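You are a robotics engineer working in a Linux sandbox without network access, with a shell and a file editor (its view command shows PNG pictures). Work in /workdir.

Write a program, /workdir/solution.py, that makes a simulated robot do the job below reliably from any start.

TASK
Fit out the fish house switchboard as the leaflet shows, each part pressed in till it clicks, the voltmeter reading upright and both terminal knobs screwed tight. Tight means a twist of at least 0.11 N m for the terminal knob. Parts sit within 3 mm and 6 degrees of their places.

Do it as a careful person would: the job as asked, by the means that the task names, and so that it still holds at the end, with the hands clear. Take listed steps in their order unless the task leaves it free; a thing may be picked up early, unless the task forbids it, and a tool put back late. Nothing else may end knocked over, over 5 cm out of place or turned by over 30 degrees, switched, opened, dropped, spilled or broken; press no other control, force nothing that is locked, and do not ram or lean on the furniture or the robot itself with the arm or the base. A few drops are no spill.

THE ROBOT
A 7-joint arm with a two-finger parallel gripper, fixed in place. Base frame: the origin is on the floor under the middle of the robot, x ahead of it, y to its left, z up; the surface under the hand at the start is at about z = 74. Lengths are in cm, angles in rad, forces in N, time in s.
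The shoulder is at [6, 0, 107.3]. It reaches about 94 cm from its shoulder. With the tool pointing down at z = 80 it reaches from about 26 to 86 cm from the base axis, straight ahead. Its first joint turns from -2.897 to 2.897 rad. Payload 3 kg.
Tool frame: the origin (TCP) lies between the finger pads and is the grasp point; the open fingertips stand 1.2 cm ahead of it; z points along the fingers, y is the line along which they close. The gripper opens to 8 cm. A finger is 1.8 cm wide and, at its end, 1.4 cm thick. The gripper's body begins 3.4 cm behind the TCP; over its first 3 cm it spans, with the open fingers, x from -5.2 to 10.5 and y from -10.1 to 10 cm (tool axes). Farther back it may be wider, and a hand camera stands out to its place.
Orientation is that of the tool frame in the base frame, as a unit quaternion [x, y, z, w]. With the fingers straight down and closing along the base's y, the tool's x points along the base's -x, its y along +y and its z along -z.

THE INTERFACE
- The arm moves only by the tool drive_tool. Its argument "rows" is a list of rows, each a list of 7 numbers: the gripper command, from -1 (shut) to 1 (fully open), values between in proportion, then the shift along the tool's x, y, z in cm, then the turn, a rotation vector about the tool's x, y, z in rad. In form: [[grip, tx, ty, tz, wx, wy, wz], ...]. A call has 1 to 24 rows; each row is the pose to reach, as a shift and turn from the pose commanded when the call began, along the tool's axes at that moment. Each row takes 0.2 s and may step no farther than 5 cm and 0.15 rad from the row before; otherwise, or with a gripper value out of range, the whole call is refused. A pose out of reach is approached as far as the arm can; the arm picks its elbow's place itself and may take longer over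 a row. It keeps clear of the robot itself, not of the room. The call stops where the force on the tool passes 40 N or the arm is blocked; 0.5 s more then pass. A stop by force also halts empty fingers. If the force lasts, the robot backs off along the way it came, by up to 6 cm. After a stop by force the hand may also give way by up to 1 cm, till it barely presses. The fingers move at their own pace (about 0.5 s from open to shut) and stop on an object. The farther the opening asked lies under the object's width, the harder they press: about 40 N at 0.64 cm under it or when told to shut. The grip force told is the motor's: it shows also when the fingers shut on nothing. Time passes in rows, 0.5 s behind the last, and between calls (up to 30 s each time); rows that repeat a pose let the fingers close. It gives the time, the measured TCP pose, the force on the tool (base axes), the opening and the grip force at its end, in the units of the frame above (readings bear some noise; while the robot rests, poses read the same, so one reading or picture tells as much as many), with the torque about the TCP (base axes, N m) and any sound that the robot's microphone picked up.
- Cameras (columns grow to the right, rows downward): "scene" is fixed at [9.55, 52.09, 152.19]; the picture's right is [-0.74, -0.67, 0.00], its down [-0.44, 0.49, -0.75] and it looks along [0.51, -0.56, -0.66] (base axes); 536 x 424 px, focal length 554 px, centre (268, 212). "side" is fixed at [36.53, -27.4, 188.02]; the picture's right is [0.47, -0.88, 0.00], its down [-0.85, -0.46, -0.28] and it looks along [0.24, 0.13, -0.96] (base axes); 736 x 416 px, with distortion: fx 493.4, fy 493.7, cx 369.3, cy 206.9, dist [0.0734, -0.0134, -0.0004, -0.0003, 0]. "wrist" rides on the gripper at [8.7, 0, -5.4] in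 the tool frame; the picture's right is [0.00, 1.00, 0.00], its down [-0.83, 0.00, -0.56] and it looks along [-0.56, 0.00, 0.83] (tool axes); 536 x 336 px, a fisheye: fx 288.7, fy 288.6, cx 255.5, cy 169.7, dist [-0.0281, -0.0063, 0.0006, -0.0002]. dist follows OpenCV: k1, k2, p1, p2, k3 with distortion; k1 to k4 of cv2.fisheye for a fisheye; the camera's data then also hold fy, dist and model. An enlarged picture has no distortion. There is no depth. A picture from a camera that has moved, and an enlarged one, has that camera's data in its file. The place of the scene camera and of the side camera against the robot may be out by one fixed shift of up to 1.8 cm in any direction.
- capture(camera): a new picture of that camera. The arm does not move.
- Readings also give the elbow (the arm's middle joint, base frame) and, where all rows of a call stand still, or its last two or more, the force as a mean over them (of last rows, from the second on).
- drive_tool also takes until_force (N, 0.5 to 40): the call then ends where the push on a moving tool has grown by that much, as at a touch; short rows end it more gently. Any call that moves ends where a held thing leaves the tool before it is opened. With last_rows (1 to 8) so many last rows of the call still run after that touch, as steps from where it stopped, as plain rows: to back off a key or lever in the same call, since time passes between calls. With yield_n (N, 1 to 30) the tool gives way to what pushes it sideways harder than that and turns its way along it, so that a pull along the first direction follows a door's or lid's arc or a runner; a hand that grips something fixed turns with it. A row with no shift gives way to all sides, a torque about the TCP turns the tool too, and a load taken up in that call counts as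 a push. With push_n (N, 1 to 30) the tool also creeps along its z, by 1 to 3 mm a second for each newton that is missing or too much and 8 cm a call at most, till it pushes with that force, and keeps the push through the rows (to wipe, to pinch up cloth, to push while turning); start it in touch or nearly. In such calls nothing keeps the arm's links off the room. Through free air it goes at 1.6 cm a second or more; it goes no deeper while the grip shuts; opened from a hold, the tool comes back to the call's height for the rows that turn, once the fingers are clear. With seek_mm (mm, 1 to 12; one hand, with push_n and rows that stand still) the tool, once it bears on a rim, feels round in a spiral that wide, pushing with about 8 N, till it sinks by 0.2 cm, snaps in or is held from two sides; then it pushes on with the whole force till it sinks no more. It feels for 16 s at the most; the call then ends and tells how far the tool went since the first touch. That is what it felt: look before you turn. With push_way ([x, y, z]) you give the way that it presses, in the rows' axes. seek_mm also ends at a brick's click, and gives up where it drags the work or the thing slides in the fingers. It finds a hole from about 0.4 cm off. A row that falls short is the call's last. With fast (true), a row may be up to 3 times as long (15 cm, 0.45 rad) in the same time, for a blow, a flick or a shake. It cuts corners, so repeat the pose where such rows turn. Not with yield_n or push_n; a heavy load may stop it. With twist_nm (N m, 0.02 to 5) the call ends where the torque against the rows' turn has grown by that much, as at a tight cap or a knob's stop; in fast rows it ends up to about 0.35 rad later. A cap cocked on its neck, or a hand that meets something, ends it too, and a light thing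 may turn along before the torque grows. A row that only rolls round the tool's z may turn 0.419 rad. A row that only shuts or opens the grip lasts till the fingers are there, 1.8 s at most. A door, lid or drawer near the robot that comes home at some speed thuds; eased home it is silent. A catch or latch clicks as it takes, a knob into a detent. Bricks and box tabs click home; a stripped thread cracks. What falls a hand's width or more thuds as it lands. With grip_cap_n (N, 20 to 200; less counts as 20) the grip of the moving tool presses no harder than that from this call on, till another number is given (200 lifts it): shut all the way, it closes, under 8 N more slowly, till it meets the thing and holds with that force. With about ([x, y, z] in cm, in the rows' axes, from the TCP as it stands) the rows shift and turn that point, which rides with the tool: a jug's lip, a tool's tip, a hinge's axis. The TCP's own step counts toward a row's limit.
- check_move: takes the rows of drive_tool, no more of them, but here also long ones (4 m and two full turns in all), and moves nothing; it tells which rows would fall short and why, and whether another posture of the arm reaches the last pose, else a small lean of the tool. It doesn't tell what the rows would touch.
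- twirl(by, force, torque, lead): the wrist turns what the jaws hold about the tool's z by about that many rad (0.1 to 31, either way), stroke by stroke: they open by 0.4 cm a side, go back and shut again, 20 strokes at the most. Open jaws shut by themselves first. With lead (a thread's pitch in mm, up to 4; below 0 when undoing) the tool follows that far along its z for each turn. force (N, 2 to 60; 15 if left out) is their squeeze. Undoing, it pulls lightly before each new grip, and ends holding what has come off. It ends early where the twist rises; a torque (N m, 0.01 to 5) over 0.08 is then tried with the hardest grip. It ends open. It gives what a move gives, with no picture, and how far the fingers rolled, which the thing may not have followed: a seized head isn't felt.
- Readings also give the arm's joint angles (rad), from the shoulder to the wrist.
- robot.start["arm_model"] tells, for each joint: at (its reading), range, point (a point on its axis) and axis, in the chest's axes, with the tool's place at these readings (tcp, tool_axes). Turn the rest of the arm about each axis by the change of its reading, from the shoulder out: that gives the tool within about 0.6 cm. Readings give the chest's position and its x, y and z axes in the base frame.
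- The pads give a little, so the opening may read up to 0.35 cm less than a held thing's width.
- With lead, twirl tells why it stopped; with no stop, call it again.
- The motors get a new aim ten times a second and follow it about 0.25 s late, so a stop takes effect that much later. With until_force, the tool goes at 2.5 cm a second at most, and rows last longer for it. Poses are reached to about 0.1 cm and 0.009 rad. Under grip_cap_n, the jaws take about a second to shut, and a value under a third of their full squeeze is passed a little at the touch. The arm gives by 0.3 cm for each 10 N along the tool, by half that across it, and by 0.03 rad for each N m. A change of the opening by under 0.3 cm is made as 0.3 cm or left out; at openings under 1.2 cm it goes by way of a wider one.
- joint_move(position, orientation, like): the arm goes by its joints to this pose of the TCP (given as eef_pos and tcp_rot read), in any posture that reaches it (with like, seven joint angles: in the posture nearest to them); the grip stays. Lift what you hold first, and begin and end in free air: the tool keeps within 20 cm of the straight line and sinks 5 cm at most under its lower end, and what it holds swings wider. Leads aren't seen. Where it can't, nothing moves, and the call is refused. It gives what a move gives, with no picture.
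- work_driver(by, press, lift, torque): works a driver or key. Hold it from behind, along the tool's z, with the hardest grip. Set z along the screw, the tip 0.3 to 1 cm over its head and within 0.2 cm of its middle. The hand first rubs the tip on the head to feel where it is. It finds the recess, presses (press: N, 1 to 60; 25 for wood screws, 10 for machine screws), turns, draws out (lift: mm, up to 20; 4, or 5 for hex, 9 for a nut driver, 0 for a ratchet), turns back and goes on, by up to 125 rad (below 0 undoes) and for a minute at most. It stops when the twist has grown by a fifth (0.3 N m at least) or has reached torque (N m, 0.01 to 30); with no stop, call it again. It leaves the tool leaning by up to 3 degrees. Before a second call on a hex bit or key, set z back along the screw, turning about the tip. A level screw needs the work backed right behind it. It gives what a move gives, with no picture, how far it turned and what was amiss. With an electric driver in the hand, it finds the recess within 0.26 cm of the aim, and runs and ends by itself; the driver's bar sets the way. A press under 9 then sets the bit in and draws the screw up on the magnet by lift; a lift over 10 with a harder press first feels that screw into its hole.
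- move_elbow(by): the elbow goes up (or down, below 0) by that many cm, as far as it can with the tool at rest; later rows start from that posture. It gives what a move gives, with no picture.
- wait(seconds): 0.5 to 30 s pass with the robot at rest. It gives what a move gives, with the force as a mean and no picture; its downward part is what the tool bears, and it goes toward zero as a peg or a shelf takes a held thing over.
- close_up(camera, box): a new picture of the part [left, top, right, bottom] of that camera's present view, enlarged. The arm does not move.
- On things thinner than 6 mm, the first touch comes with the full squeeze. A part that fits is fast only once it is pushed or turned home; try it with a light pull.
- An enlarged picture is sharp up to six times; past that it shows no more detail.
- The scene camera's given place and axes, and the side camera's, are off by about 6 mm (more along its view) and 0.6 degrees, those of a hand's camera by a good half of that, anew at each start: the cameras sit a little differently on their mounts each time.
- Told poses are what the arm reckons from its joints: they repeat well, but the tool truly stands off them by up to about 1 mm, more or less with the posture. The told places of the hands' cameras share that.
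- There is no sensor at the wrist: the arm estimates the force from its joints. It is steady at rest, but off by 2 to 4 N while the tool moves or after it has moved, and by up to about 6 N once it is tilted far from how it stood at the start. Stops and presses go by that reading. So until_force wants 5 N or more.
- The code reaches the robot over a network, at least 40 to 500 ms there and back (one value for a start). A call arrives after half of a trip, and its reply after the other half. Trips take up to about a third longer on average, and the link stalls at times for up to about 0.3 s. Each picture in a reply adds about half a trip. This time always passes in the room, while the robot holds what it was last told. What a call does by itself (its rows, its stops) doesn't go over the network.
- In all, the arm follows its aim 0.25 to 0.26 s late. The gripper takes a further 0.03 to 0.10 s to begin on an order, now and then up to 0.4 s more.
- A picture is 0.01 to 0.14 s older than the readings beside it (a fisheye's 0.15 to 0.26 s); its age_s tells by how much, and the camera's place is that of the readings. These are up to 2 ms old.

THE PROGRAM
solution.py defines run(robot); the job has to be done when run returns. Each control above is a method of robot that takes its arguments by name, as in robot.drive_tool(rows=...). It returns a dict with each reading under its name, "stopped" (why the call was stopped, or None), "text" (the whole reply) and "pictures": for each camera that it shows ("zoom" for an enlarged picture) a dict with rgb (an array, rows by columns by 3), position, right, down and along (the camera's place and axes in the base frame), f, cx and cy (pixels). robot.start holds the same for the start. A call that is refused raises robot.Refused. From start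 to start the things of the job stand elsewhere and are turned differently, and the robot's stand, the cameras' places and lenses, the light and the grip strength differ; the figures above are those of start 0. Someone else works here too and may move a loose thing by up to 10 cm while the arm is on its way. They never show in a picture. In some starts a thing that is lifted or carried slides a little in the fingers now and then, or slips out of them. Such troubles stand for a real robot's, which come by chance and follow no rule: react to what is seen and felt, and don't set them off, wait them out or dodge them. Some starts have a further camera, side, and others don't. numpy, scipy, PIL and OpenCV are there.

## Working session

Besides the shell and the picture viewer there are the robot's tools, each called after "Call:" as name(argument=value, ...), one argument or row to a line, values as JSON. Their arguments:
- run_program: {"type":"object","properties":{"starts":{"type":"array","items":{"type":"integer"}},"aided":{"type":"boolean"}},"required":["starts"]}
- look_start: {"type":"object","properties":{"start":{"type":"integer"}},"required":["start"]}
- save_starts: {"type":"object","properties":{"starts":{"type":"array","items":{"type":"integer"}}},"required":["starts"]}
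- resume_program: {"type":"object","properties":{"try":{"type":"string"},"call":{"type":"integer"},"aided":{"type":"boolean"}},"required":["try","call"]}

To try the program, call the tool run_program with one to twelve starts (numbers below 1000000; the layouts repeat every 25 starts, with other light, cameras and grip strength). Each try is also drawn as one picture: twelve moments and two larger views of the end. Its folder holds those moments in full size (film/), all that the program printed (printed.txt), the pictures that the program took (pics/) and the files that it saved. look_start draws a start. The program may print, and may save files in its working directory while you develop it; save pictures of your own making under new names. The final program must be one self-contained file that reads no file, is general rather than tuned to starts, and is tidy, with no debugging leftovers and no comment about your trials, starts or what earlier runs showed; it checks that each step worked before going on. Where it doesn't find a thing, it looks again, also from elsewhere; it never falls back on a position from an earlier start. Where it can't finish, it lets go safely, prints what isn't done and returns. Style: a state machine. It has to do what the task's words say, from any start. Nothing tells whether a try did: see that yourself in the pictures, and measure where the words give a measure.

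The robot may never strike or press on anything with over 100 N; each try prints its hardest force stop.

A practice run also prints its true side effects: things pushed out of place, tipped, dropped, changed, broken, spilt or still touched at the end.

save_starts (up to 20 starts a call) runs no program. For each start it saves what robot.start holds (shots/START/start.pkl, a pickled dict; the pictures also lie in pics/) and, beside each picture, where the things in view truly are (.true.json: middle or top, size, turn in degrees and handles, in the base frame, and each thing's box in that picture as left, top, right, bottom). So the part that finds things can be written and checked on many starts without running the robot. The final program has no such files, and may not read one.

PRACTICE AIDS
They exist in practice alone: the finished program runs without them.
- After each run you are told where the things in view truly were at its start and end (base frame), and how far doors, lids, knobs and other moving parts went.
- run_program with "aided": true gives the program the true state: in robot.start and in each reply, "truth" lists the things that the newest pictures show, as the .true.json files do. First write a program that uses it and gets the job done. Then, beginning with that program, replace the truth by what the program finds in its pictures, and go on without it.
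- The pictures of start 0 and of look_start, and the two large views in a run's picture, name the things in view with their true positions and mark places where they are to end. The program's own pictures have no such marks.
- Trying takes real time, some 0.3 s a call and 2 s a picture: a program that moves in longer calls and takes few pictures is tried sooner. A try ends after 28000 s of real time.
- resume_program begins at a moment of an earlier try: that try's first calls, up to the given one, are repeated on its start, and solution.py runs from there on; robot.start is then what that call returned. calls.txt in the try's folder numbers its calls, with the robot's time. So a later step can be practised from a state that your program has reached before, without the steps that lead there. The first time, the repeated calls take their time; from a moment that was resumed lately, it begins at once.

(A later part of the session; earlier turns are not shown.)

Call:
run_program(
  starts=[50,51,52,53,54,55,56,57,58,59],
)

```text
start 50: the program ran to its end; ended at 2334 s after 1309 calls; force stops 1, the hardest at 40 N; side effects: none; picture: runs/036_start50/film.png
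truly, at the start (base frame, cm): flat fuse middle [78.1, -4.2, 74.2], turned -166.0 degrees; flat fuse middle [48.3, -33.3, 74.2], turned 114.0 degrees; flat fuse middle [45.8, -25.9, 74.2], turned 135.0 degrees; flat fuse middle [60.9, -29.2, 74.2], turned -113.0 degrees; flat fuse middle [36.8, -34.1, 74.2], turned 130.0 degrees; flat fuse middle [43.2, -31.7, 74.2], turned 55.0 degrees; fuse cover middle [75.8, -32.7, 75.2], turned -67.0 degrees; cube relay middle [46.9, 8.6, 75.4], turned -149.0 degrees; cube relay middle [78.0, 18.3, 75.4], turned 0.0 degrees; rocker switch middle [46.2, -0.1, 75.2], turned -107.0 degrees; rocker switch middle [68.6, 14.0, 75.2], turned 137.0 degrees; rocker switch middle [51.8, -26.7, 75.2], turned 37.0 degrees; voltmeter middle [79.3, 3.4, 75.8], turned 41.0 degrees; usb charger middle [59.8, 25.5, 75.8], turned -153.0 degrees; power outlet middle [59.8, 5.4, 75.8], turned -8.0 degrees; dome lamp middle [87.9, 25.0, 75.7], turned -157.0 degrees
truly, at the end (base frame, cm): flat fuse middle [63.6, -20.1, 79.9], turned 90.0 degrees; flat fuse middle [58.4, -20.1, 79.9], turned 90.0 degrees; flat fuse middle [58.4, -22.6, 79.9], turned 90.0 degrees; flat fuse middle [61.0, -22.6, 79.9], turned -90.0 degrees; flat fuse middle [63.6, -22.6, 79.9], turned 90.0 degrees; flat fuse middle [61.0, -20.1, 79.9], turned 90.0 degrees; fuse cover middle [61.0, -21.3, 80.0], turned -90.0 degrees; cube relay middle [64.0, -0.5, 80.4], turned 90.0 degrees; cube relay middle [64.0, -6.2, 80.4], turned 90.0 degrees; rocker switch middle [58.0, -0.5, 78.1], turned -90.0 degrees; rocker switch middle [58.0, -6.2, 78.1], turned -90.0 degrees; rocker switch middle [58.0, -11.9, 78.1], turned 90.0 degrees; voltmeter middle [69.8, -0.5, 77.7],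 turned -90.0 degrees; usb charger middle [69.8, -6.2, 77.7], turned 90.0 degrees; power outlet middle [69.8, -11.9, 77.7], turned -11.0 degrees; dome lamp middle [64.0, -11.9, 78.2], turned 98.0 degrees
APPROACH>SURVEY@61 1[1]1LOOSE@111 APPROACH>SURVEY@114 CHOOSE>SURVEY@309 CHOOSE>FINISH@353 SKIP:black knob D367 RECOVER>SURVEY@367 1[2]1[3]1[4]D456 RECOVER>SURVEY@456 3[5]3[6]1D594 RECOVER>SURVEY@594 3[7]1D683 RECOVER>SURVEY@683 2[8]D736 RECOVER>SURVEY@736 3[9]2[10]D853 RECOVER>SURVEY@853 2[11]D912 RECOVER>SURVEY@912 4[12]D1010 RECOVER>SURVEY@1010 2[13]D1072 RECOVER>SURVEY@1072 3[14]D1151 RECOVER>SURVEY@1151 2[15]D1208 RECOVER>SURVEY@1208 3[16]2[17]CHOOSE>FINISH@1305
calls 1307 pics 266 t 2334.1 cpu 146 real 2230

start 51: the program ran to its end; ended at 2315 s after 1464 calls; force stops 0; side effects: none; picture: runs/036_start51/film.png
truly, at the start (base frame, cm): flat fuse middle [60.1, -34.9, 74.2], turned 24.0 degrees; flat fuse middle [67.1, -10.4, 74.2], turned -131.0 degrees; flat fuse middle [47.9, -9.9, 74.2], turned -61.0 degrees; flat fuse middle [76.5, -1.5, 74.2], turned 57.0 degrees; flat fuse middle [48.1, 6.5, 74.2], turned -35.0 degrees; flat fuse middle [74.1, -13.4, 74.2], turned -121.0 degrees; fuse cover middle [46.0, -1.8, 75.2], turned 21.0 degrees; cube relay middle [35.5, 27.1, 75.4], turned -123.0 degrees; cube relay middle [48.6, 11.5, 75.4], turned 24.0 degrees; rocker switch middle [73.1, 48.0, 75.2], turned -75.0 degrees; rocker switch middle [73.0, 30.0, 75.2], turned 4.0 degrees; rocker switch middle [48.5, 17.0, 75.2], turned 9.0 degrees; voltmeter middle [80.3, 39.7, 75.8], turned 154.0 degrees; usb charger middle [42.8, 35.1, 75.8], turned 167.0 degrees; power outlet middle [52.5, 32.1, 75.8], turned -92.0 degrees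; dome lamp middle [76.7, 10.1, 75.7], turned 99.0 degrees
truly, at the end (base frame, cm): 
1[1]1D105 RECOVER>SURVEY@105 1SET_DOWN>SURVEY@129 APPROACH>SURVEY@138 1LOOSE@168 APPROACH>SURVEY@171 1[2]D217 RECOVER>SURVEY@217 3[3]D292 RECOVER>SURVEY@292 1SET_DOWN>SURVEY@313 2[4]D373 RECOVER>SURVEY@373 1SET_DOWN>SURVEY@393 2[5]1D467 RECOVER>SURVEY@467 2[6]2[7]1D590 RECOVER>SURVEY@590 2SET_DOWN>SURVEY@629 3[8]1D713 RECOVER>SURVEY@713 3[9]D784 RECOVER>SURVEY@784 3[10]1D871 RECOVER>SURVEY@871 2[11]1D947 RECOVER>SURVEY@947 3[12]APPROACH>SURVEY@1014 3[13]D1090 RECOVER>SURVEY@1090 2[14]1D1171 RECOVER>SURVEY@1171 1SET_DOWN>SURVEY@1191 3[15]1D1298 RECOVER>SURVEY@1298 2[16]D1361 RECOVER>SURVEY@1361 3[17]D1437 RECOVER>SURVEY@1437 CHOOSE>SURVEY@1449 CHOOSE>SURVEY@1453 CHOOSE>SURVEY@1457 CHOOSE>FINISH@1461 SKIP:fuse cover CHOOSE>FINISH@1462
calls 1463 pics 220 t 2314.6 cpu 168 real 2139

start 52: the program ran to its end; ended at 3169 s after 2259 calls; force stops 0; side effects: pp lamp on the floor; picture: runs/036_start52/film.png
truly, at the start (base frame, cm): flat fuse middle [85.0, -4.1, 74.2], turned -128.0 degrees; flat fuse middle [52.7, -22.1, 74.2], turned -172.0 degrees; flat fuse middle [55.1, 3.3, 74.2], turned 25.0 degrees; flat fuse middle [48.2, 18.7, 74.2], turned -32.0 degrees; flat fuse middle [67.0, -3.7, 74.2], turned 177.0 degrees; flat fuse middle [75.9, -3.8, 74.2], turned 106.0 degrees; fuse cover middle [48.3, -9.4, 75.2], turned -145.0 degrees; cube relay middle [69.8, 44.3, 75.4], turned -81.0 degrees; cube relay middle [52.2, 58.1, 75.4], turned 179.0 degrees; rocker switch middle [82.8, 27.7, 75.2], turned -97.0 degrees; rocker switch middle [58.3, 51.2, 75.2], turned -42.0 degrees; rocker switch middle [63.0, 38.1, 75.2], turned -162.0 degrees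; voltmeter middle [78.7, 44.1, 75.8], turned -150.0 degrees; usb charger middle [47.4, 49.7, 75.8], turned 56.0 degrees; power outlet middle [53.6, 24.7, 75.8], turned 39.0 degrees; dome lamp middle [72.3, 59.6, 75.7], turned -11.0 degrees
truly, at the end (base frame, cm): 
1[1]D86 RECOVER>SURVEY@86 1LOOSE@117 APPROACH>SURVEY@120 2SET_DOWN>SURVEY@168 1LOOSE@200 APPROACH>SURVEY@203 2SET_DOWN>SURVEY@242 1LOOSE@271 APPROACH>SURVEY@274 2SET_DOWN>SURVEY@318 1[2]D355 RECOVER>SURVEY@355 1[3]1[4]1[5]1D465 RECOVER>SURVEY@465 CHOOSE>FINISH@806 SKIP:lamp 3[6]D871 RECOVER>SURVEY@871 1SET_DOWN>SURVEY@891 2[7]1CARRY>RECOVER@947 RECOVER>SURVEY@947 2D996 RECOVER>SURVEY@996 3[8]2[9]D1105 RECOVER>SURVEY@1105 2[10]2D1200 RECOVER>SURVEY@1200 3[11]2D1319 RECOVER>SURVEY@1319 3[12]4[13]1D1500 RECOVER>SURVEY@1500 3[14]D1578 RECOVER>SURVEY@1578 1STAND_IN_RACK>PUT_BACK@1614 1SET_DOWN>SURVEY@1623 3[15]3STAND_IN_RACK>PUT_BACK@1757 1SET_DOWN>SURVEY@1767 D1786 RECOVER>SURVEY@1786 3[16]1D1877 RECOVER>SURVEY@1877 1INSERT>PUT_BACK@1912 2INSERT>PUT_BACK@1951 2INSERT>PUT_BACK@1990 2INSERT>PUT_BACK@2032 2INSERT>PUT_BACK@2070 3INSERT>PUT_BACK@2123 2INSERT>PUT_BACK@2161 2INSERT>PUT_BACK@2199 1APPROACH>SURVEY@2212 1INSERT>PUT_BACK@2247 1CHOOSE>FINISH@2256 SKIP:fuse cover CHOOSE>FINISH@2258
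calls 2259 pics 390 t 3168.7 cpu 200 real 3562

start 53: the program ran to its end; ended at 2357 s after 1544 calls; force stops 2, the hardest at 40 N; side effects: none; picture: runs/036_start53/film.png
truly, at the start (base frame, cm): flat fuse middle [44.6, 15.8, 74.2], turned -53.0 degrees; flat fuse middle [47.7, 4.5, 74.2], turned -30.0 degrees; flat fuse middle [57.8, -24.4, 74.2], turned 110.0 degrees; flat fuse middle [65.5, -6.8, 74.2], turned 154.0 degrees; flat fuse middle [40.7, -18.6, 74.2], turned -145.0 degrees; flat fuse middle [47.7, -4.9, 74.2], turned -39.0 degrees; fuse cover middle [75.8, -9.4, 75.2], turned 28.0 degrees; cube relay middle [57.5, 42.4, 75.4], turned 125.0 degrees; cube relay middle [84.6, 42.7, 75.4], turned 59.0 degrees; rocker switch middle [46.2, 25.7, 75.2], turned -23.0 degrees; rocker switch middle [38.0, 38.9, 75.2], turned 8.0 degrees; rocker switch middle [52.6, 34.1, 75.2], turned -162.0 degrees; voltmeter middle [36.1, 29.9, 75.8], turned 119.0 degrees; usb charger middle [38.8, 21.1, 75.8], turned 52.0 degrees; power outlet middle [54.4, 53.2, 75.8], turned -46.0 degrees; dome lamp middle [77.0, 18.0, 75.7], turned -144.0 degrees
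truly, at the end (base frame, cm): flat fuse middle [63.6, 5.0, 79.9], turned -90.0 degrees; flat fuse middle [58.4, 5.0, 79.9], turned 90.0 degrees; flat fuse middle [61.0, 4.9, 79.9], turned -90.0 degrees; flat fuse middle [61.0, 2.5, 79.9], turned -90.0 degrees; flat fuse middle [63.6, 2.4, 79.9], turned -90.0 degrees; flat fuse middle [58.4, 2.5, 79.9], turned -90.0 degrees; fuse cover middle [61.0, 3.7, 80.0], turned 90.0 degrees; cube relay middle [64.0, 24.5, 80.4], turned 90.0 degrees; cube relay middle [64.0, 18.8, 80.3], turned 90.0 degrees; rocker switch middle [58.0, 24.5, 78.1], turned -90.0 degrees; rocker switch middle [58.0, 18.8, 78.1], turned -90.0 degrees; rocker switch middle [58.0, 13.1, 78.1], turned -90.0 degrees; voltmeter middle [69.8, 24.5, 77.7], turned -90.0 degrees; usb charger middle [69.8, 18.8, 77.7], turned 90.0 degrees; power outlet middle [69.8, 13.1, 77.7], turned -87.0 degrees; dome lamp middle [64.0, 13.1, 78.2], turned 131.0 degrees
1[1]1[2]1D124 RECOVER>SURVEY@124 1[3]2[4]1[5]1D657 RECOVER>SURVEY@657 3[6]2[7]1GRASP>SURVEY@783 D800 RECOVER>SURVEY@800 APPROACH>SURVEY@807 CHOOSE>SURVEY@811 2[8]2[9]D931 RECOVER>SURVEY@931 2[10]D993 RECOVER>SURVEY@993 2[11]1D1068 RECOVER>SURVEY@1068 3[12]D1145 RECOVER>SURVEY@1145 3[13]D1223 RECOVER>SURVEY@1223 2[14]D1282 RECOVER>SURVEY@1282 2[15]2D1382 RECOVER>SURVEY@1382 3[16]D1459 RECOVER>SURVEY@1459 3[17]1[18]
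calls 1544 pics 373 t 2357.0 cpu 287 real 2369

start 54: the program ran to its end; ended at 2280 s after 1659 calls; force stops 0; side effects: none; picture: runs/036_start54/film.png
truly, at the start (base frame, cm): flat fuse middle [29.6, -31.2, 74.2], turned -52.0 degrees; flat fuse middle [45.5, -25.8, 74.2], turned 58.0 degrees; flat fuse middle [22.3, -40.5, 74.2], turned -61.0 degrees; flat fuse middle [46.6, -21.5, 74.2], turned 146.0 degrees; flat fuse middle [42.3, -34.4, 74.2], turned 67.0 degrees; flat fuse middle [36.8, -22.7, 74.2], turned -28.0 degrees; fuse cover middle [27.0, -55.5, 75.2], turned 149.0 degrees; cube relay middle [50.4, -16.9, 75.4], turned -81.0 degrees; cube relay middle [83.0, -23.7, 75.4], turned -135.0 degrees; rocker switch middle [78.5, -2.5, 75.2], turned -144.0 degrees; rocker switch middle [79.9, -16.4, 75.2], turned 41.0 degrees; rocker switch middle [75.4, 13.2, 75.2], turned 170.0 degrees; voltmeter middle [64.0, -2.6, 75.8], turned -135.0 degrees; usb charger middle [88.7, -2.4, 75.8], turned -177.0 degrees; power outlet middle [54.4, -6.3, 75.8], turned -156.0 degrees; dome lamp middle [74.5, -10.8, 75.7], turned -103.0 degrees
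truly, at the end (base frame, cm): flat fuse middle [55.6, -34.4, 79.9], turned -135.0 degrees; flat fuse middle [51.9, -30.7, 79.9], turned -135.0 degrees; flat fuse middle [53.7, -32.6, 79.9], turned -135.0 degrees; flat fuse middle [51.9, -34.3, 79.9], turned -135.0 degrees; flat fuse middle [53.8, -36.2, 79.9], turned -135.0 degrees; flat fuse middle [50.1, -32.5, 79.9], turned -135.0 degrees; fuse cover middle [38.0, -49.2, 76.2], turned -61.0 degrees; cube relay middle [69.7, -20.9, 80.3], turned -135.0 degrees; cube relay middle [65.6, -24.9, 80.3], turned -135.0 degrees; rocker switch middle [65.4, -16.7, 78.1], turned 45.0 degrees; rocker switch middle [61.4, -20.7, 78.1], turned 45.0 degrees; rocker switch middle [57.4, -24.7, 78.1], turned 45.0 degrees; voltmeter middle [73.7, -25.0, 77.7], turned -135.0 degrees; usb charger middle [69.7, -29.0, 77.7], turned 45.0 degrees; power outlet middle [65.7, -33.0, 77.7], turned 168.0 degrees; dome lamp middle [61.6, -28.9, 78.2], turned 119.0 degrees
1[1]D88 RECOVER>SURVEY@88 1[2]1[3]1D170 RECOVER>SURVEY@170 1SET_DOWN>SURVEY@193 2[4]1ALIGN>PUT_BACK@257 2[5]D300 RECOVER>SURVEY@300 2[6]D358 RECOVER>SURVEY@358 APPROACH>SURVEY@366 3CARRY>RECOVER@413 RECOVER>SURVEY@413 3[7]D487 RECOVER>SURVEY@487 3[8]2D591 RECOVER>SURVEY@591 2[9]D662 RECOVER>SURVEY@662 1[10]1D719 RECOVER>SURVEY@719 1[11]GRASP>SURVEY@757 D776 RECOVER>SURVEY@776 3[12]4[13]D935 RECOVER>SURVEY@935 2[14]D998 RECOVER>SURVEY@998 3[15]1D1092 RECOVER>SURVEY@1092 3[16]2D1222 RECOVER>SURVEY@1222 3[17]D1296 RECOVER>SURVEY@1296 CHOOSE>FINISH@1657 SKIP:fuse cover CHOOSE>FINISH@1658
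calls 1659 pics 364 t 2279.6 cpu 165 real 2199

start 55: the program ran to its end; ended at 2961 s after 2310 calls; force stops 7, the hardest at 56 N; side effects: none; picture: runs/036_start55/film.png
truly, at the start (base frame, cm): flat fuse middle [42.8, 8.5, 74.2], turned -144.0 degrees; flat fuse middle [56.6, -22.3, 74.2], turned 134.0 degrees; flat fuse middle [43.9, 17.4, 74.2], turned -9.0 degrees; flat fuse middle [41.0, -8.6, 74.2], turned 129.0 degrees; flat fuse middle [88.6, -14.6, 74.2], turned 159.0 degrees; flat fuse middle [65.8, -25.5, 74.2], turned -11.0 degrees; fuse cover middle [76.2, -1.5, 75.2], turned 114.0 degrees; cube relay middle [71.4, 49.3, 75.4], turned 89.0 degrees; cube relay middle [38.8, 37.8, 75.4], turned 8.0 degrees; rocker switch middle [47.4, 36.0, 75.2], turned -74.0 degrees; rocker switch middle [46.2, 48.9, 75.2], turned 17.0 degrees; rocker switch middle [48.0, 58.1, 75.2], turned 165.0 degrees; voltmeter middle [48.7, 26.1, 75.8], turned -6.0 degrees; usb charger middle [61.7, 40.8, 75.8], turned -128.0 degrees; power outlet middle [73.3, 57.6, 75.8], turned 51.0 degrees; dome lamp middle [73.2, 43.1, 75.7], turned 127.0 degrees
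truly, at the end (base frame, cm): flat fuse middle [61.0, 7.5, 79.9], turned -90.0 degrees; flat fuse middle [63.6, 7.5, 79.9], turned -90.0 degrees; flat fuse middle [62.4, 7.4, 79.8], turned -91.0 degrees; flat fuse middle [63.6, 10.0, 79.9], turned -90.0 degrees; flat fuse middle [58.4, 10.0, 79.9], turned -90.0 degrees; flat fuse middle [61.0, 10.0, 79.9], turned -90.0 degrees; fuse cover middle [61.0, 8.7, 80.0], turned 90.0 degrees; cube relay middle [64.0, 29.5, 80.3], turned 90.0 degrees; cube relay middle [64.0, 23.8, 80.3], turned -90.0 degrees; rocker switch middle [58.0, 29.5, 78.1], turned -90.0 degrees; rocker switch middle [58.0, 23.8, 78.1], turned -90.0 degrees; rocker switch middle [58.0, 18.1, 78.1], turned 90.0 degrees; voltmeter middle [69.8, 29.5, 77.7], turned -90.0 degrees; usb charger middle [69.8, 23.8, 77.7], turned -90.0 degrees; power outlet middle [69.8, 18.1, 77.7], turned 7.0 degrees; dome lamp middle [64.0, 18.1, 78.2], turned -159.0 degrees
D66 RECOVER>SURVEY@66 2SET_DOWN>SURVEY@100 1[1]D139 RECOVER>SURVEY@139 2LOOSE@185 APPROACH>SURVEY@188 2SET_DOWN>SURVEY@229 1[2]1[3]1[4]2[5]D358 RECOVER>SURVEY@358 3[6]2[7]D474 RECOVER>SURVEY@474 2[8]1D553 RECOVER>SURVEY@553 1[9]3[10]D649 RECOVER>SURVEY@649 2[11]D708 RECOVER>SURVEY@708 2[12]D767 RECOVER>SURVEY@767 2[13]1D846 RECOVER>SURVEY@846 3[14]D1280 RECOVER>SURVEY@1280 2PRESS>PRESS_ON_TOP@1641 [15]D1665 RECOVER>SURVEY@1665 2[16]CHOOSE>SURVEY@2032 CHOOSE>FINISH@2271 SKIP:blue fuse 2[17]CHOOSE>FINISH@2308
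calls 2310 pics 727 t 2960.7 cpu 242 real 2843

start 56: the program ran to its end; ended at 2007 s after 1223 calls; force stops 1, the hardest at 40 N; side effects: none; picture: runs/036_start56/film.png
truly, at the start (base frame, cm): flat fuse middle [40.5, -0.6, 74.2], turned 164.0 degrees; flat fuse middle [50.4, 8.3, 74.2], turned -146.0 degrees; flat fuse middle [61.2, -32.0, 74.2], turned 96.0 degrees; flat fuse middle [76.9, -0.5, 74.2], turned 111.0 degrees; flat fuse middle [82.6, -23.8, 74.2], turned 150.0 degrees; flat fuse middle [41.7, 15.5, 74.2], turned -43.0 degrees; fuse cover middle [75.2, -12.1, 75.2], turned -143.0 degrees; cube relay middle [79.1, 7.0, 75.4], turned -157.0 degrees; cube relay middle [79.1, 16.2, 75.4], turned 179.0 degrees; rocker switch middle [48.4, 16.7, 75.2], turned -166.0 degrees; rocker switch middle [69.0, 45.3, 75.2], turned -163.0 degrees; rocker switch middle [49.1, 23.1, 75.2], turned -146.0 degrees; voltmeter middle [78.0, 46.9, 75.8], turned 42.0 degrees; usb charger middle [71.2, 29.1, 75.8], turned -83.0 degrees; power outlet middle [79.0, 23.9, 75.8], turned 105.0 degrees; dome lamp middle [54.4, 31.2, 75.7], turned 84.0 degrees
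truly, at the end (base frame, cm): flat fuse middle [61.0, -2.6, 79.9], turned -90.0 degrees; flat fuse middle [58.4, 0.0, 79.9], turned -90.0 degrees; flat fuse middle [61.0, 0.0, 79.9], turned -90.0 degrees; flat fuse middle [63.6, 0.0, 79.9], turned -90.0 degrees; flat fuse middle [63.6, -2.5, 79.9], turned -90.0 degrees; flat fuse middle [58.4, -2.5, 79.9], turned -90.0 degrees; fuse cover middle [61.0, -1.3, 80.0], turned -90.0 degrees; cube relay middle [64.0, 19.5, 80.3], turned -90.0 degrees; cube relay middle [64.0, 13.8, 80.3], turned -90.0 degrees; rocker switch middle [58.0, 19.5, 78.1], turned -90.0 degrees; rocker switch middle [58.0, 13.8, 78.1], turned 90.0 degrees; rocker switch middle [58.0, 8.1, 78.1], turned -90.0 degrees; voltmeter middle [69.8, 19.5, 77.7], turned -89.0 degrees; usb charger middle [69.8, 13.8, 77.7], turned -89.0 degrees; power outlet middle [69.8, 8.1, 77.7], turned 108.0 degrees; dome lamp middle [64.0, 8.1, 78.2], turned 41.0 degrees
1D79 RECOVER>SURVEY@79 1LOOSE@109 APPROACH>SURVEY@112 1SET_DOWN>SURVEY@136 1[1]1D192 RECOVER>SURVEY@192 2SET_DOWN>SURVEY@227 1[2]1D285 RECOVER>SURVEY@285 1[3]D326 RECOVER>SURVEY@326 1[4]1[5]D395 RECOVER>SURVEY@395 2[6]1D469 RECOVER>SURVEY@469 3[7]D544 RECOVER>SURVEY@544 3[8]3[9]3[10]3[11]D785 RECOVER>SURVEY@785 3[12]D861 RECOVER>SURVEY@861 2[13]D920 RECOVER>SURVEY@920 2[14]2D1017 RECOVER>SURVEY@1017 3[15]D1097 RECOVER>SURVEY@1097 2[16]3[17]1[18]
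calls 1223 pics 163 t 2007.2 cpu 119 real 1949

start 57: the program ran to its end; ended at 1893 s after 1226 calls; force stops 1, the hardest at 40 N; side effects: none; picture: runs/036_start57/film.png
truly, at the start (base frame, cm): flat fuse middle [75.9, -27.6, 74.2], turned 24.0 degrees; flat fuse middle [69.1, -25.5, 74.2], turned -154.0 degrees; flat fuse middle [43.0, -13.9, 74.2], turned 52.0 degrees; flat fuse middle [72.4, -44.8, 74.2], turned 47.0 degrees; flat fuse middle [75.6, -33.3, 74.2], turned 129.0 degrees; flat fuse middle [64.2, -25.0, 74.2], turned 130.0 degrees; fuse cover middle [44.2, -23.6, 75.2], turned 58.0 degrees; cube relay middle [51.4, -14.2, 75.4], turned -40.0 degrees; cube relay middle [72.2, 44.7, 75.4], turned 98.0 degrees; rocker switch middle [52.6, 24.9, 75.2], turned -126.0 degrees; rocker switch middle [44.9, 3.6, 75.2], turned -77.0 degrees; rocker switch middle [52.1, -4.3, 75.2], turned 140.0 degrees; voltmeter middle [59.0, 26.9, 75.8], turned -169.0 degrees; usb charger middle [43.1, 10.5, 75.8], turned -50.0 degrees; power outlet middle [73.9, 34.4, 75.8], turned -78.0 degrees; dome lamp middle [36.5, 29.0, 75.7], turned -123.0 degrees
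truly, at the end (base frame, cm): flat fuse middle [61.0, -12.6, 79.9], turned 90.0 degrees; flat fuse middle [58.4, -10.1, 79.9], turned 90.0 degrees; flat fuse middle [58.4, -12.6, 79.9], turned 90.0 degrees; flat fuse middle [63.6, -10.1, 79.9], turned -90.0 degrees; flat fuse middle [63.6, -12.6, 79.9], turned -90.0 degrees; flat fuse middle [61.0, -10.0, 79.9], turned -90.0 degrees; fuse cover middle [61.0, -11.3, 80.0], turned 90.0 degrees; cube relay middle [64.0, 3.9, 80.3], turned 90.0 degrees; cube relay middle [64.0, 9.6, 80.3], turned 90.0 degrees; rocker switch middle [58.0, 9.5, 78.1], turned -90.0 degrees; rocker switch middle [58.0, 3.8, 78.1], turned -90.0 degrees; rocker switch middle [58.0, -1.9, 78.1], turned -90.0 degrees; voltmeter middle [69.8, 9.5, 77.7], turned -90.0 degrees; usb charger middle [69.8, 3.8, 77.7], turned -90.0 degrees; power outlet middle [69.8, -1.9, 77.7], turned -123.0 degrees; dome lamp middle [64.0, -1.9, 78.2], turned -107.0 degrees
APPROACH>SURVEY@63 D80 RECOVER>SURVEY@80 APPROACH>SURVEY@89 APPROACH>SURVEY@103 1[1]1[2]D169 RECOVER>SURVEY@169 1[3]2[4]1[5]D275 RECOVER>SURVEY@275 1[6]1D331 RECOVER>SURVEY@331 1[7]D369 RECOVER>SURVEY@369 1CARRY>RECOVER@382 RECOVER>SURVEY@382 2SET_DOWN>SURVEY@423 2[8]2[9]2[10]1D576 RECOVER>SURVEY@576 1CARRY>RECOVER@588 RECOVER>SURVEY@588 1CARRY>RECOVER@602 RECOVER>SURVEY@602 3[11]2D712 RECOVER>SURVEY@712 2CARRY>RECOVER@745 RECOVER>SURVEY@745 3[12]D824 RECOVER>SURVEY@824 3[13]2STAND_IN_RACK>RECOVER@919 RECOVER>SURVEY@919 1[14]CHOOSE>SURVEY@948 D976 RECOVER>SURVEY@976 3[15]D1054 RECOVER>SURVEY@1054 3[16]3[17]D1183 RECOVER>SURVEY@1183 2[18]
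calls 1226 pics 190 t 1892.6 cpu 145 real 1898

start 58: the program ran to its end; ended at 1902 s after 1207 calls; force stops 0; side effects: none; picture: runs/036_start58/film.png
truly, at the start (base frame, cm): flat fuse middle [37.1, -8.9, 74.2], turned 153.0 degrees; flat fuse middle [87.8, -24.7, 74.2], turned -71.0 degrees; flat fuse middle [78.4, -22.0, 74.2], turned -170.0 degrees; flat fuse middle [39.5, -0.8, 74.2], turned -3.0 degrees; flat fuse middle [48.0, 0.4, 74.2], turned 9.0 degrees; flat fuse middle [48.9, 13.3, 74.2], turned -118.0 degrees; fuse cover middle [68.9, -26.7, 75.2], turned 14.0 degrees; cube relay middle [54.1, 32.5, 75.4], turned -100.0 degrees; cube relay middle [77.8, 48.6, 75.4], turned 107.0 degrees; rocker switch middle [74.4, 36.9, 75.2], turned -105.0 degrees; rocker switch middle [35.2, 38.5, 75.2], turned -48.0 degrees; rocker switch middle [46.1, 19.0, 75.2], turned 140.0 degrees; voltmeter middle [84.2, 30.3, 75.8], turned 150.0 degrees; usb charger middle [42.4, 32.1, 75.8], turned -177.0 degrees; power outlet middle [65.9, 42.5, 75.8], turned 81.0 degrees; dome lamp middle [78.4, 21.8, 75.7], turned 106.0 degrees
truly, at the end (base frame, cm): flat fuse middle [63.6, 0.0, 79.9], turned -90.0 degrees; flat fuse middle [63.6, -2.6, 79.9], turned -90.0 degrees; flat fuse middle [58.4, -2.6, 79.9], turned -90.0 degrees; flat fuse middle [61.0, -2.5, 79.9], turned 90.0 degrees; flat fuse middle [58.4, -0.1, 79.9], turned -90.0 degrees; flat fuse middle [61.0, -0.1, 79.9], turned -90.0 degrees; fuse cover middle [61.0, -1.3, 80.0], turned 90.0 degrees; cube relay middle [64.0, 19.5, 80.3], turned -90.0 degrees; cube relay middle [64.0, 13.8, 80.3], turned 90.0 degrees; rocker switch middle [58.0, 19.5, 78.1], turned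 -90.0 degrees; rocker switch middle [58.0, 13.8, 78.1], turned -90.0 degrees; rocker switch middle [58.0, 8.1, 78.1], turned 90.0 degrees; voltmeter middle [69.8, 19.5, 77.7], turned -90.0 degrees; usb charger middle [69.8, 13.8, 77.7], turned 90.0 degrees; power outlet middle [69.8, 8.1, 77.7], turned 71.0 degrees; dome lamp middle [64.0, 8.1, 78.2], turned 82.0 degrees
2[1]D103 RECOVER>SURVEY@103 2SET_DOWN>SURVEY@184 1[2]2[3]D264 RECOVER>SURVEY@264 2[4]D324 RECOVER>SURVEY@324 1[5]3[6]2[7]3[8]D513 RECOVER>SURVEY@513 3[9]1CARRY>RECOVER@583 RECOVER>SURVEY@583 D600 RECOVER>SURVEY@600 2[10]1D671 RECOVER>SURVEY@671 3[11]D746 RECOVER>SURVEY@746 2[12]D803 RECOVER>SURVEY@803 3[13]3[14]1D960 RECOVER>SURVEY@960 3[15]D1046 RECOVER>SURVEY@1046 3[16]D1123 RECOVER>SURVEY@1123 3[17]1[18]
calls 1207 pics 174 t 1902.2 cpu 95 real 1846

start 59: the program ran to its end; ended at 2872 s after 1727 calls; force stops 0; side effects: none; picture: runs/036_start59/film.png
truly, at the start (base frame, cm): flat fuse middle [62.8, -53.7, 74.2], turned 152.0 degrees; flat fuse middle [68.8, -43.7, 74.2], turned 54.0 degrees; flat fuse middle [52.7, -27.9, 74.2], turned -154.0 degrees; flat fuse middle [42.1, -41.1, 74.2], turned -105.0 degrees; flat fuse middle [39.9, -17.1, 74.2], turned -85.0 degrees; flat fuse middle [80.9, -10.4, 74.2], turned 145.0 degrees; fuse cover middle [76.9, -37.6, 75.2], turned -36.0 degrees; cube relay middle [56.0, 10.2, 75.4], turned -104.0 degrees; cube relay middle [80.5, 23.7, 75.4], turned -77.0 degrees; rocker switch middle [53.3, 23.7, 75.2], turned 140.0 degrees; rocker switch middle [40.0, -6.1, 75.2], turned -115.0 degrees; rocker switch middle [44.0, -11.9, 75.2], turned 117.0 degrees; voltmeter middle [50.4, 14.1, 75.8], turned 75.0 degrees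; usb charger middle [68.8, 8.4, 75.8], turned 109.0 degrees; power outlet middle [49.7, -2.3, 75.8], turned 63.0 degrees; dome lamp middle [63.6, 18.7, 75.7], turned -145.0 degrees
truly, at the end (base frame, cm): flat fuse middle [61.0, -22.6, 79.9], turned 90.0 degrees; flat fuse middle [63.6, -22.6, 79.9], turned 90.0 degrees; flat fuse middle [61.0, -20.1, 79.9], turned 90.0 degrees; flat fuse middle [63.6, -20.1, 79.9], turned 90.0 degrees; flat fuse middle [61.1, -28.7, 74.2], turned -65.0 degrees; flat fuse middle [58.4, -22.6, 79.9], turned -90.0 degrees; fuse cover middle [61.0, -21.3, 80.0], turned -90.0 degrees; cube relay middle [64.0, -6.2, 80.4], turned -90.0 degrees; cube relay middle [64.0, -0.5, 80.4], turned -90.0 degrees; rocker switch middle [58.0, -0.5, 78.1], turned 90.0 degrees; rocker switch middle [58.0, -6.2, 78.1], turned 90.0 degrees; rocker switch middle [58.0, -11.9, 78.1], turned 90.0 degrees; voltmeter middle [69.8, -0.5, 77.7], turned -90.0 degrees; usb charger middle [69.8, -6.2, 77.7], turned 90.0 degrees; power outlet middle [69.8, -11.9, 77.7], turned 59.0 degrees; dome lamp middle [64.0, -11.9, 78.2], turned -133.0 degrees
1[1]D100 RECOVER>SURVEY@100 2SET_DOWN>SURVEY@143 1LOOSE@172 APPROACH>SURVEY@175 APPROACH>SURVEY@187 APPROACH>SURVEY@200 APPROACH>SURVEY@215 APPROACH>SURVEY@229 APPROACH>SURVEY@243 APPROACH>SURVEY@259 APPROACH>SURVEY@274 APPROACH>SURVEY@291 APPROACH>SURVEY@305 APPROACH>SURVEY@320 APPROACH>SURVEY@336 APPROACH>SURVEY@349 APPROACH>SURVEY@364 APPROACH>SURVEY@378 APPROACH>SURVEY@392 APPROACH>SURVEY@407 APPROACH>SURVEY@420 APPROACH>SURVEY@435 CHOOSE>FINISH@444 SKIP:black knob D457 RECOVER>SURVEY@457 3[2]1[3]2[4]2[5]D849 RECOVER>SURVEY@849 3[6]1SET_DOWN>SURVEY@923 D940 RECOVER>SURVEY@940 3[7]2[8]D1051 RECOVER>SURVEY@1051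 2[9]2D1140 RECOVER>SURVEY@1140 3[10]D1211 RECOVER>SURVEY@1211 2[11]2D1307 RECOVER>SURVEY@1307 3[12]3[13]1D1461 RECOVER>SURVEY@1461 2[14]CHOOSE>SURVEY@1506 CHOOSE>SURVEY@1540 CHOOSE>SURVEY@1571 CHOOSE>FINISH@1603 SKIP:yellow fuse 1D1641 RECOVER>SURVEY@1641 2[15]D1696 RECOVER>SURVEY@1696 1[16]CHOOSE>FINISH@1723
calls 1725 pics 423 t 2872.1 cpu 338 real 2607
```

```bash
cd /workdir; wc -l src/*.py; cat tmp/dev.sh; cat tmp/lg.sh
```

```text
   201 src/a_geom.py
   205 src/b_models.py
   345 src/c_vision.py
   107 src/d_arm.py
   153 src/e_hand.py
   199 src/f_room.py
   181 src/g_finding.py
   285 src/h_planner.py
   126 src/i_scout.py
   390 src/j_job.py
  2192 total
cd /workdir; cat src/*.py exp/dev.py > solution.py; for l in "$@"; do echo "$l" >> solution.py; done; python -m pyflakes solution.py 2>/dev/null | head; python -c "import ast;ast.parse(open('solution.py').read())"
# lg.sh RUN from to : log lines between two call numbers
d=$(ls -d /workdir/runs/*$1 | tail -1)
awk -v a=$2 -v b=$3 '{ if (match($0,/ c[0-9]+ /)) c=substr($0,RSTART+2,RLENGTH-3)+0 } c>=a && c<=b' $d/log.txt | grep -v "^[A-Z_]* c[0-9]* t" | sed 's/  */ /g; s/stopped in row//; s/(the readings are.*//' | cut -c1-${4:-190}
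```

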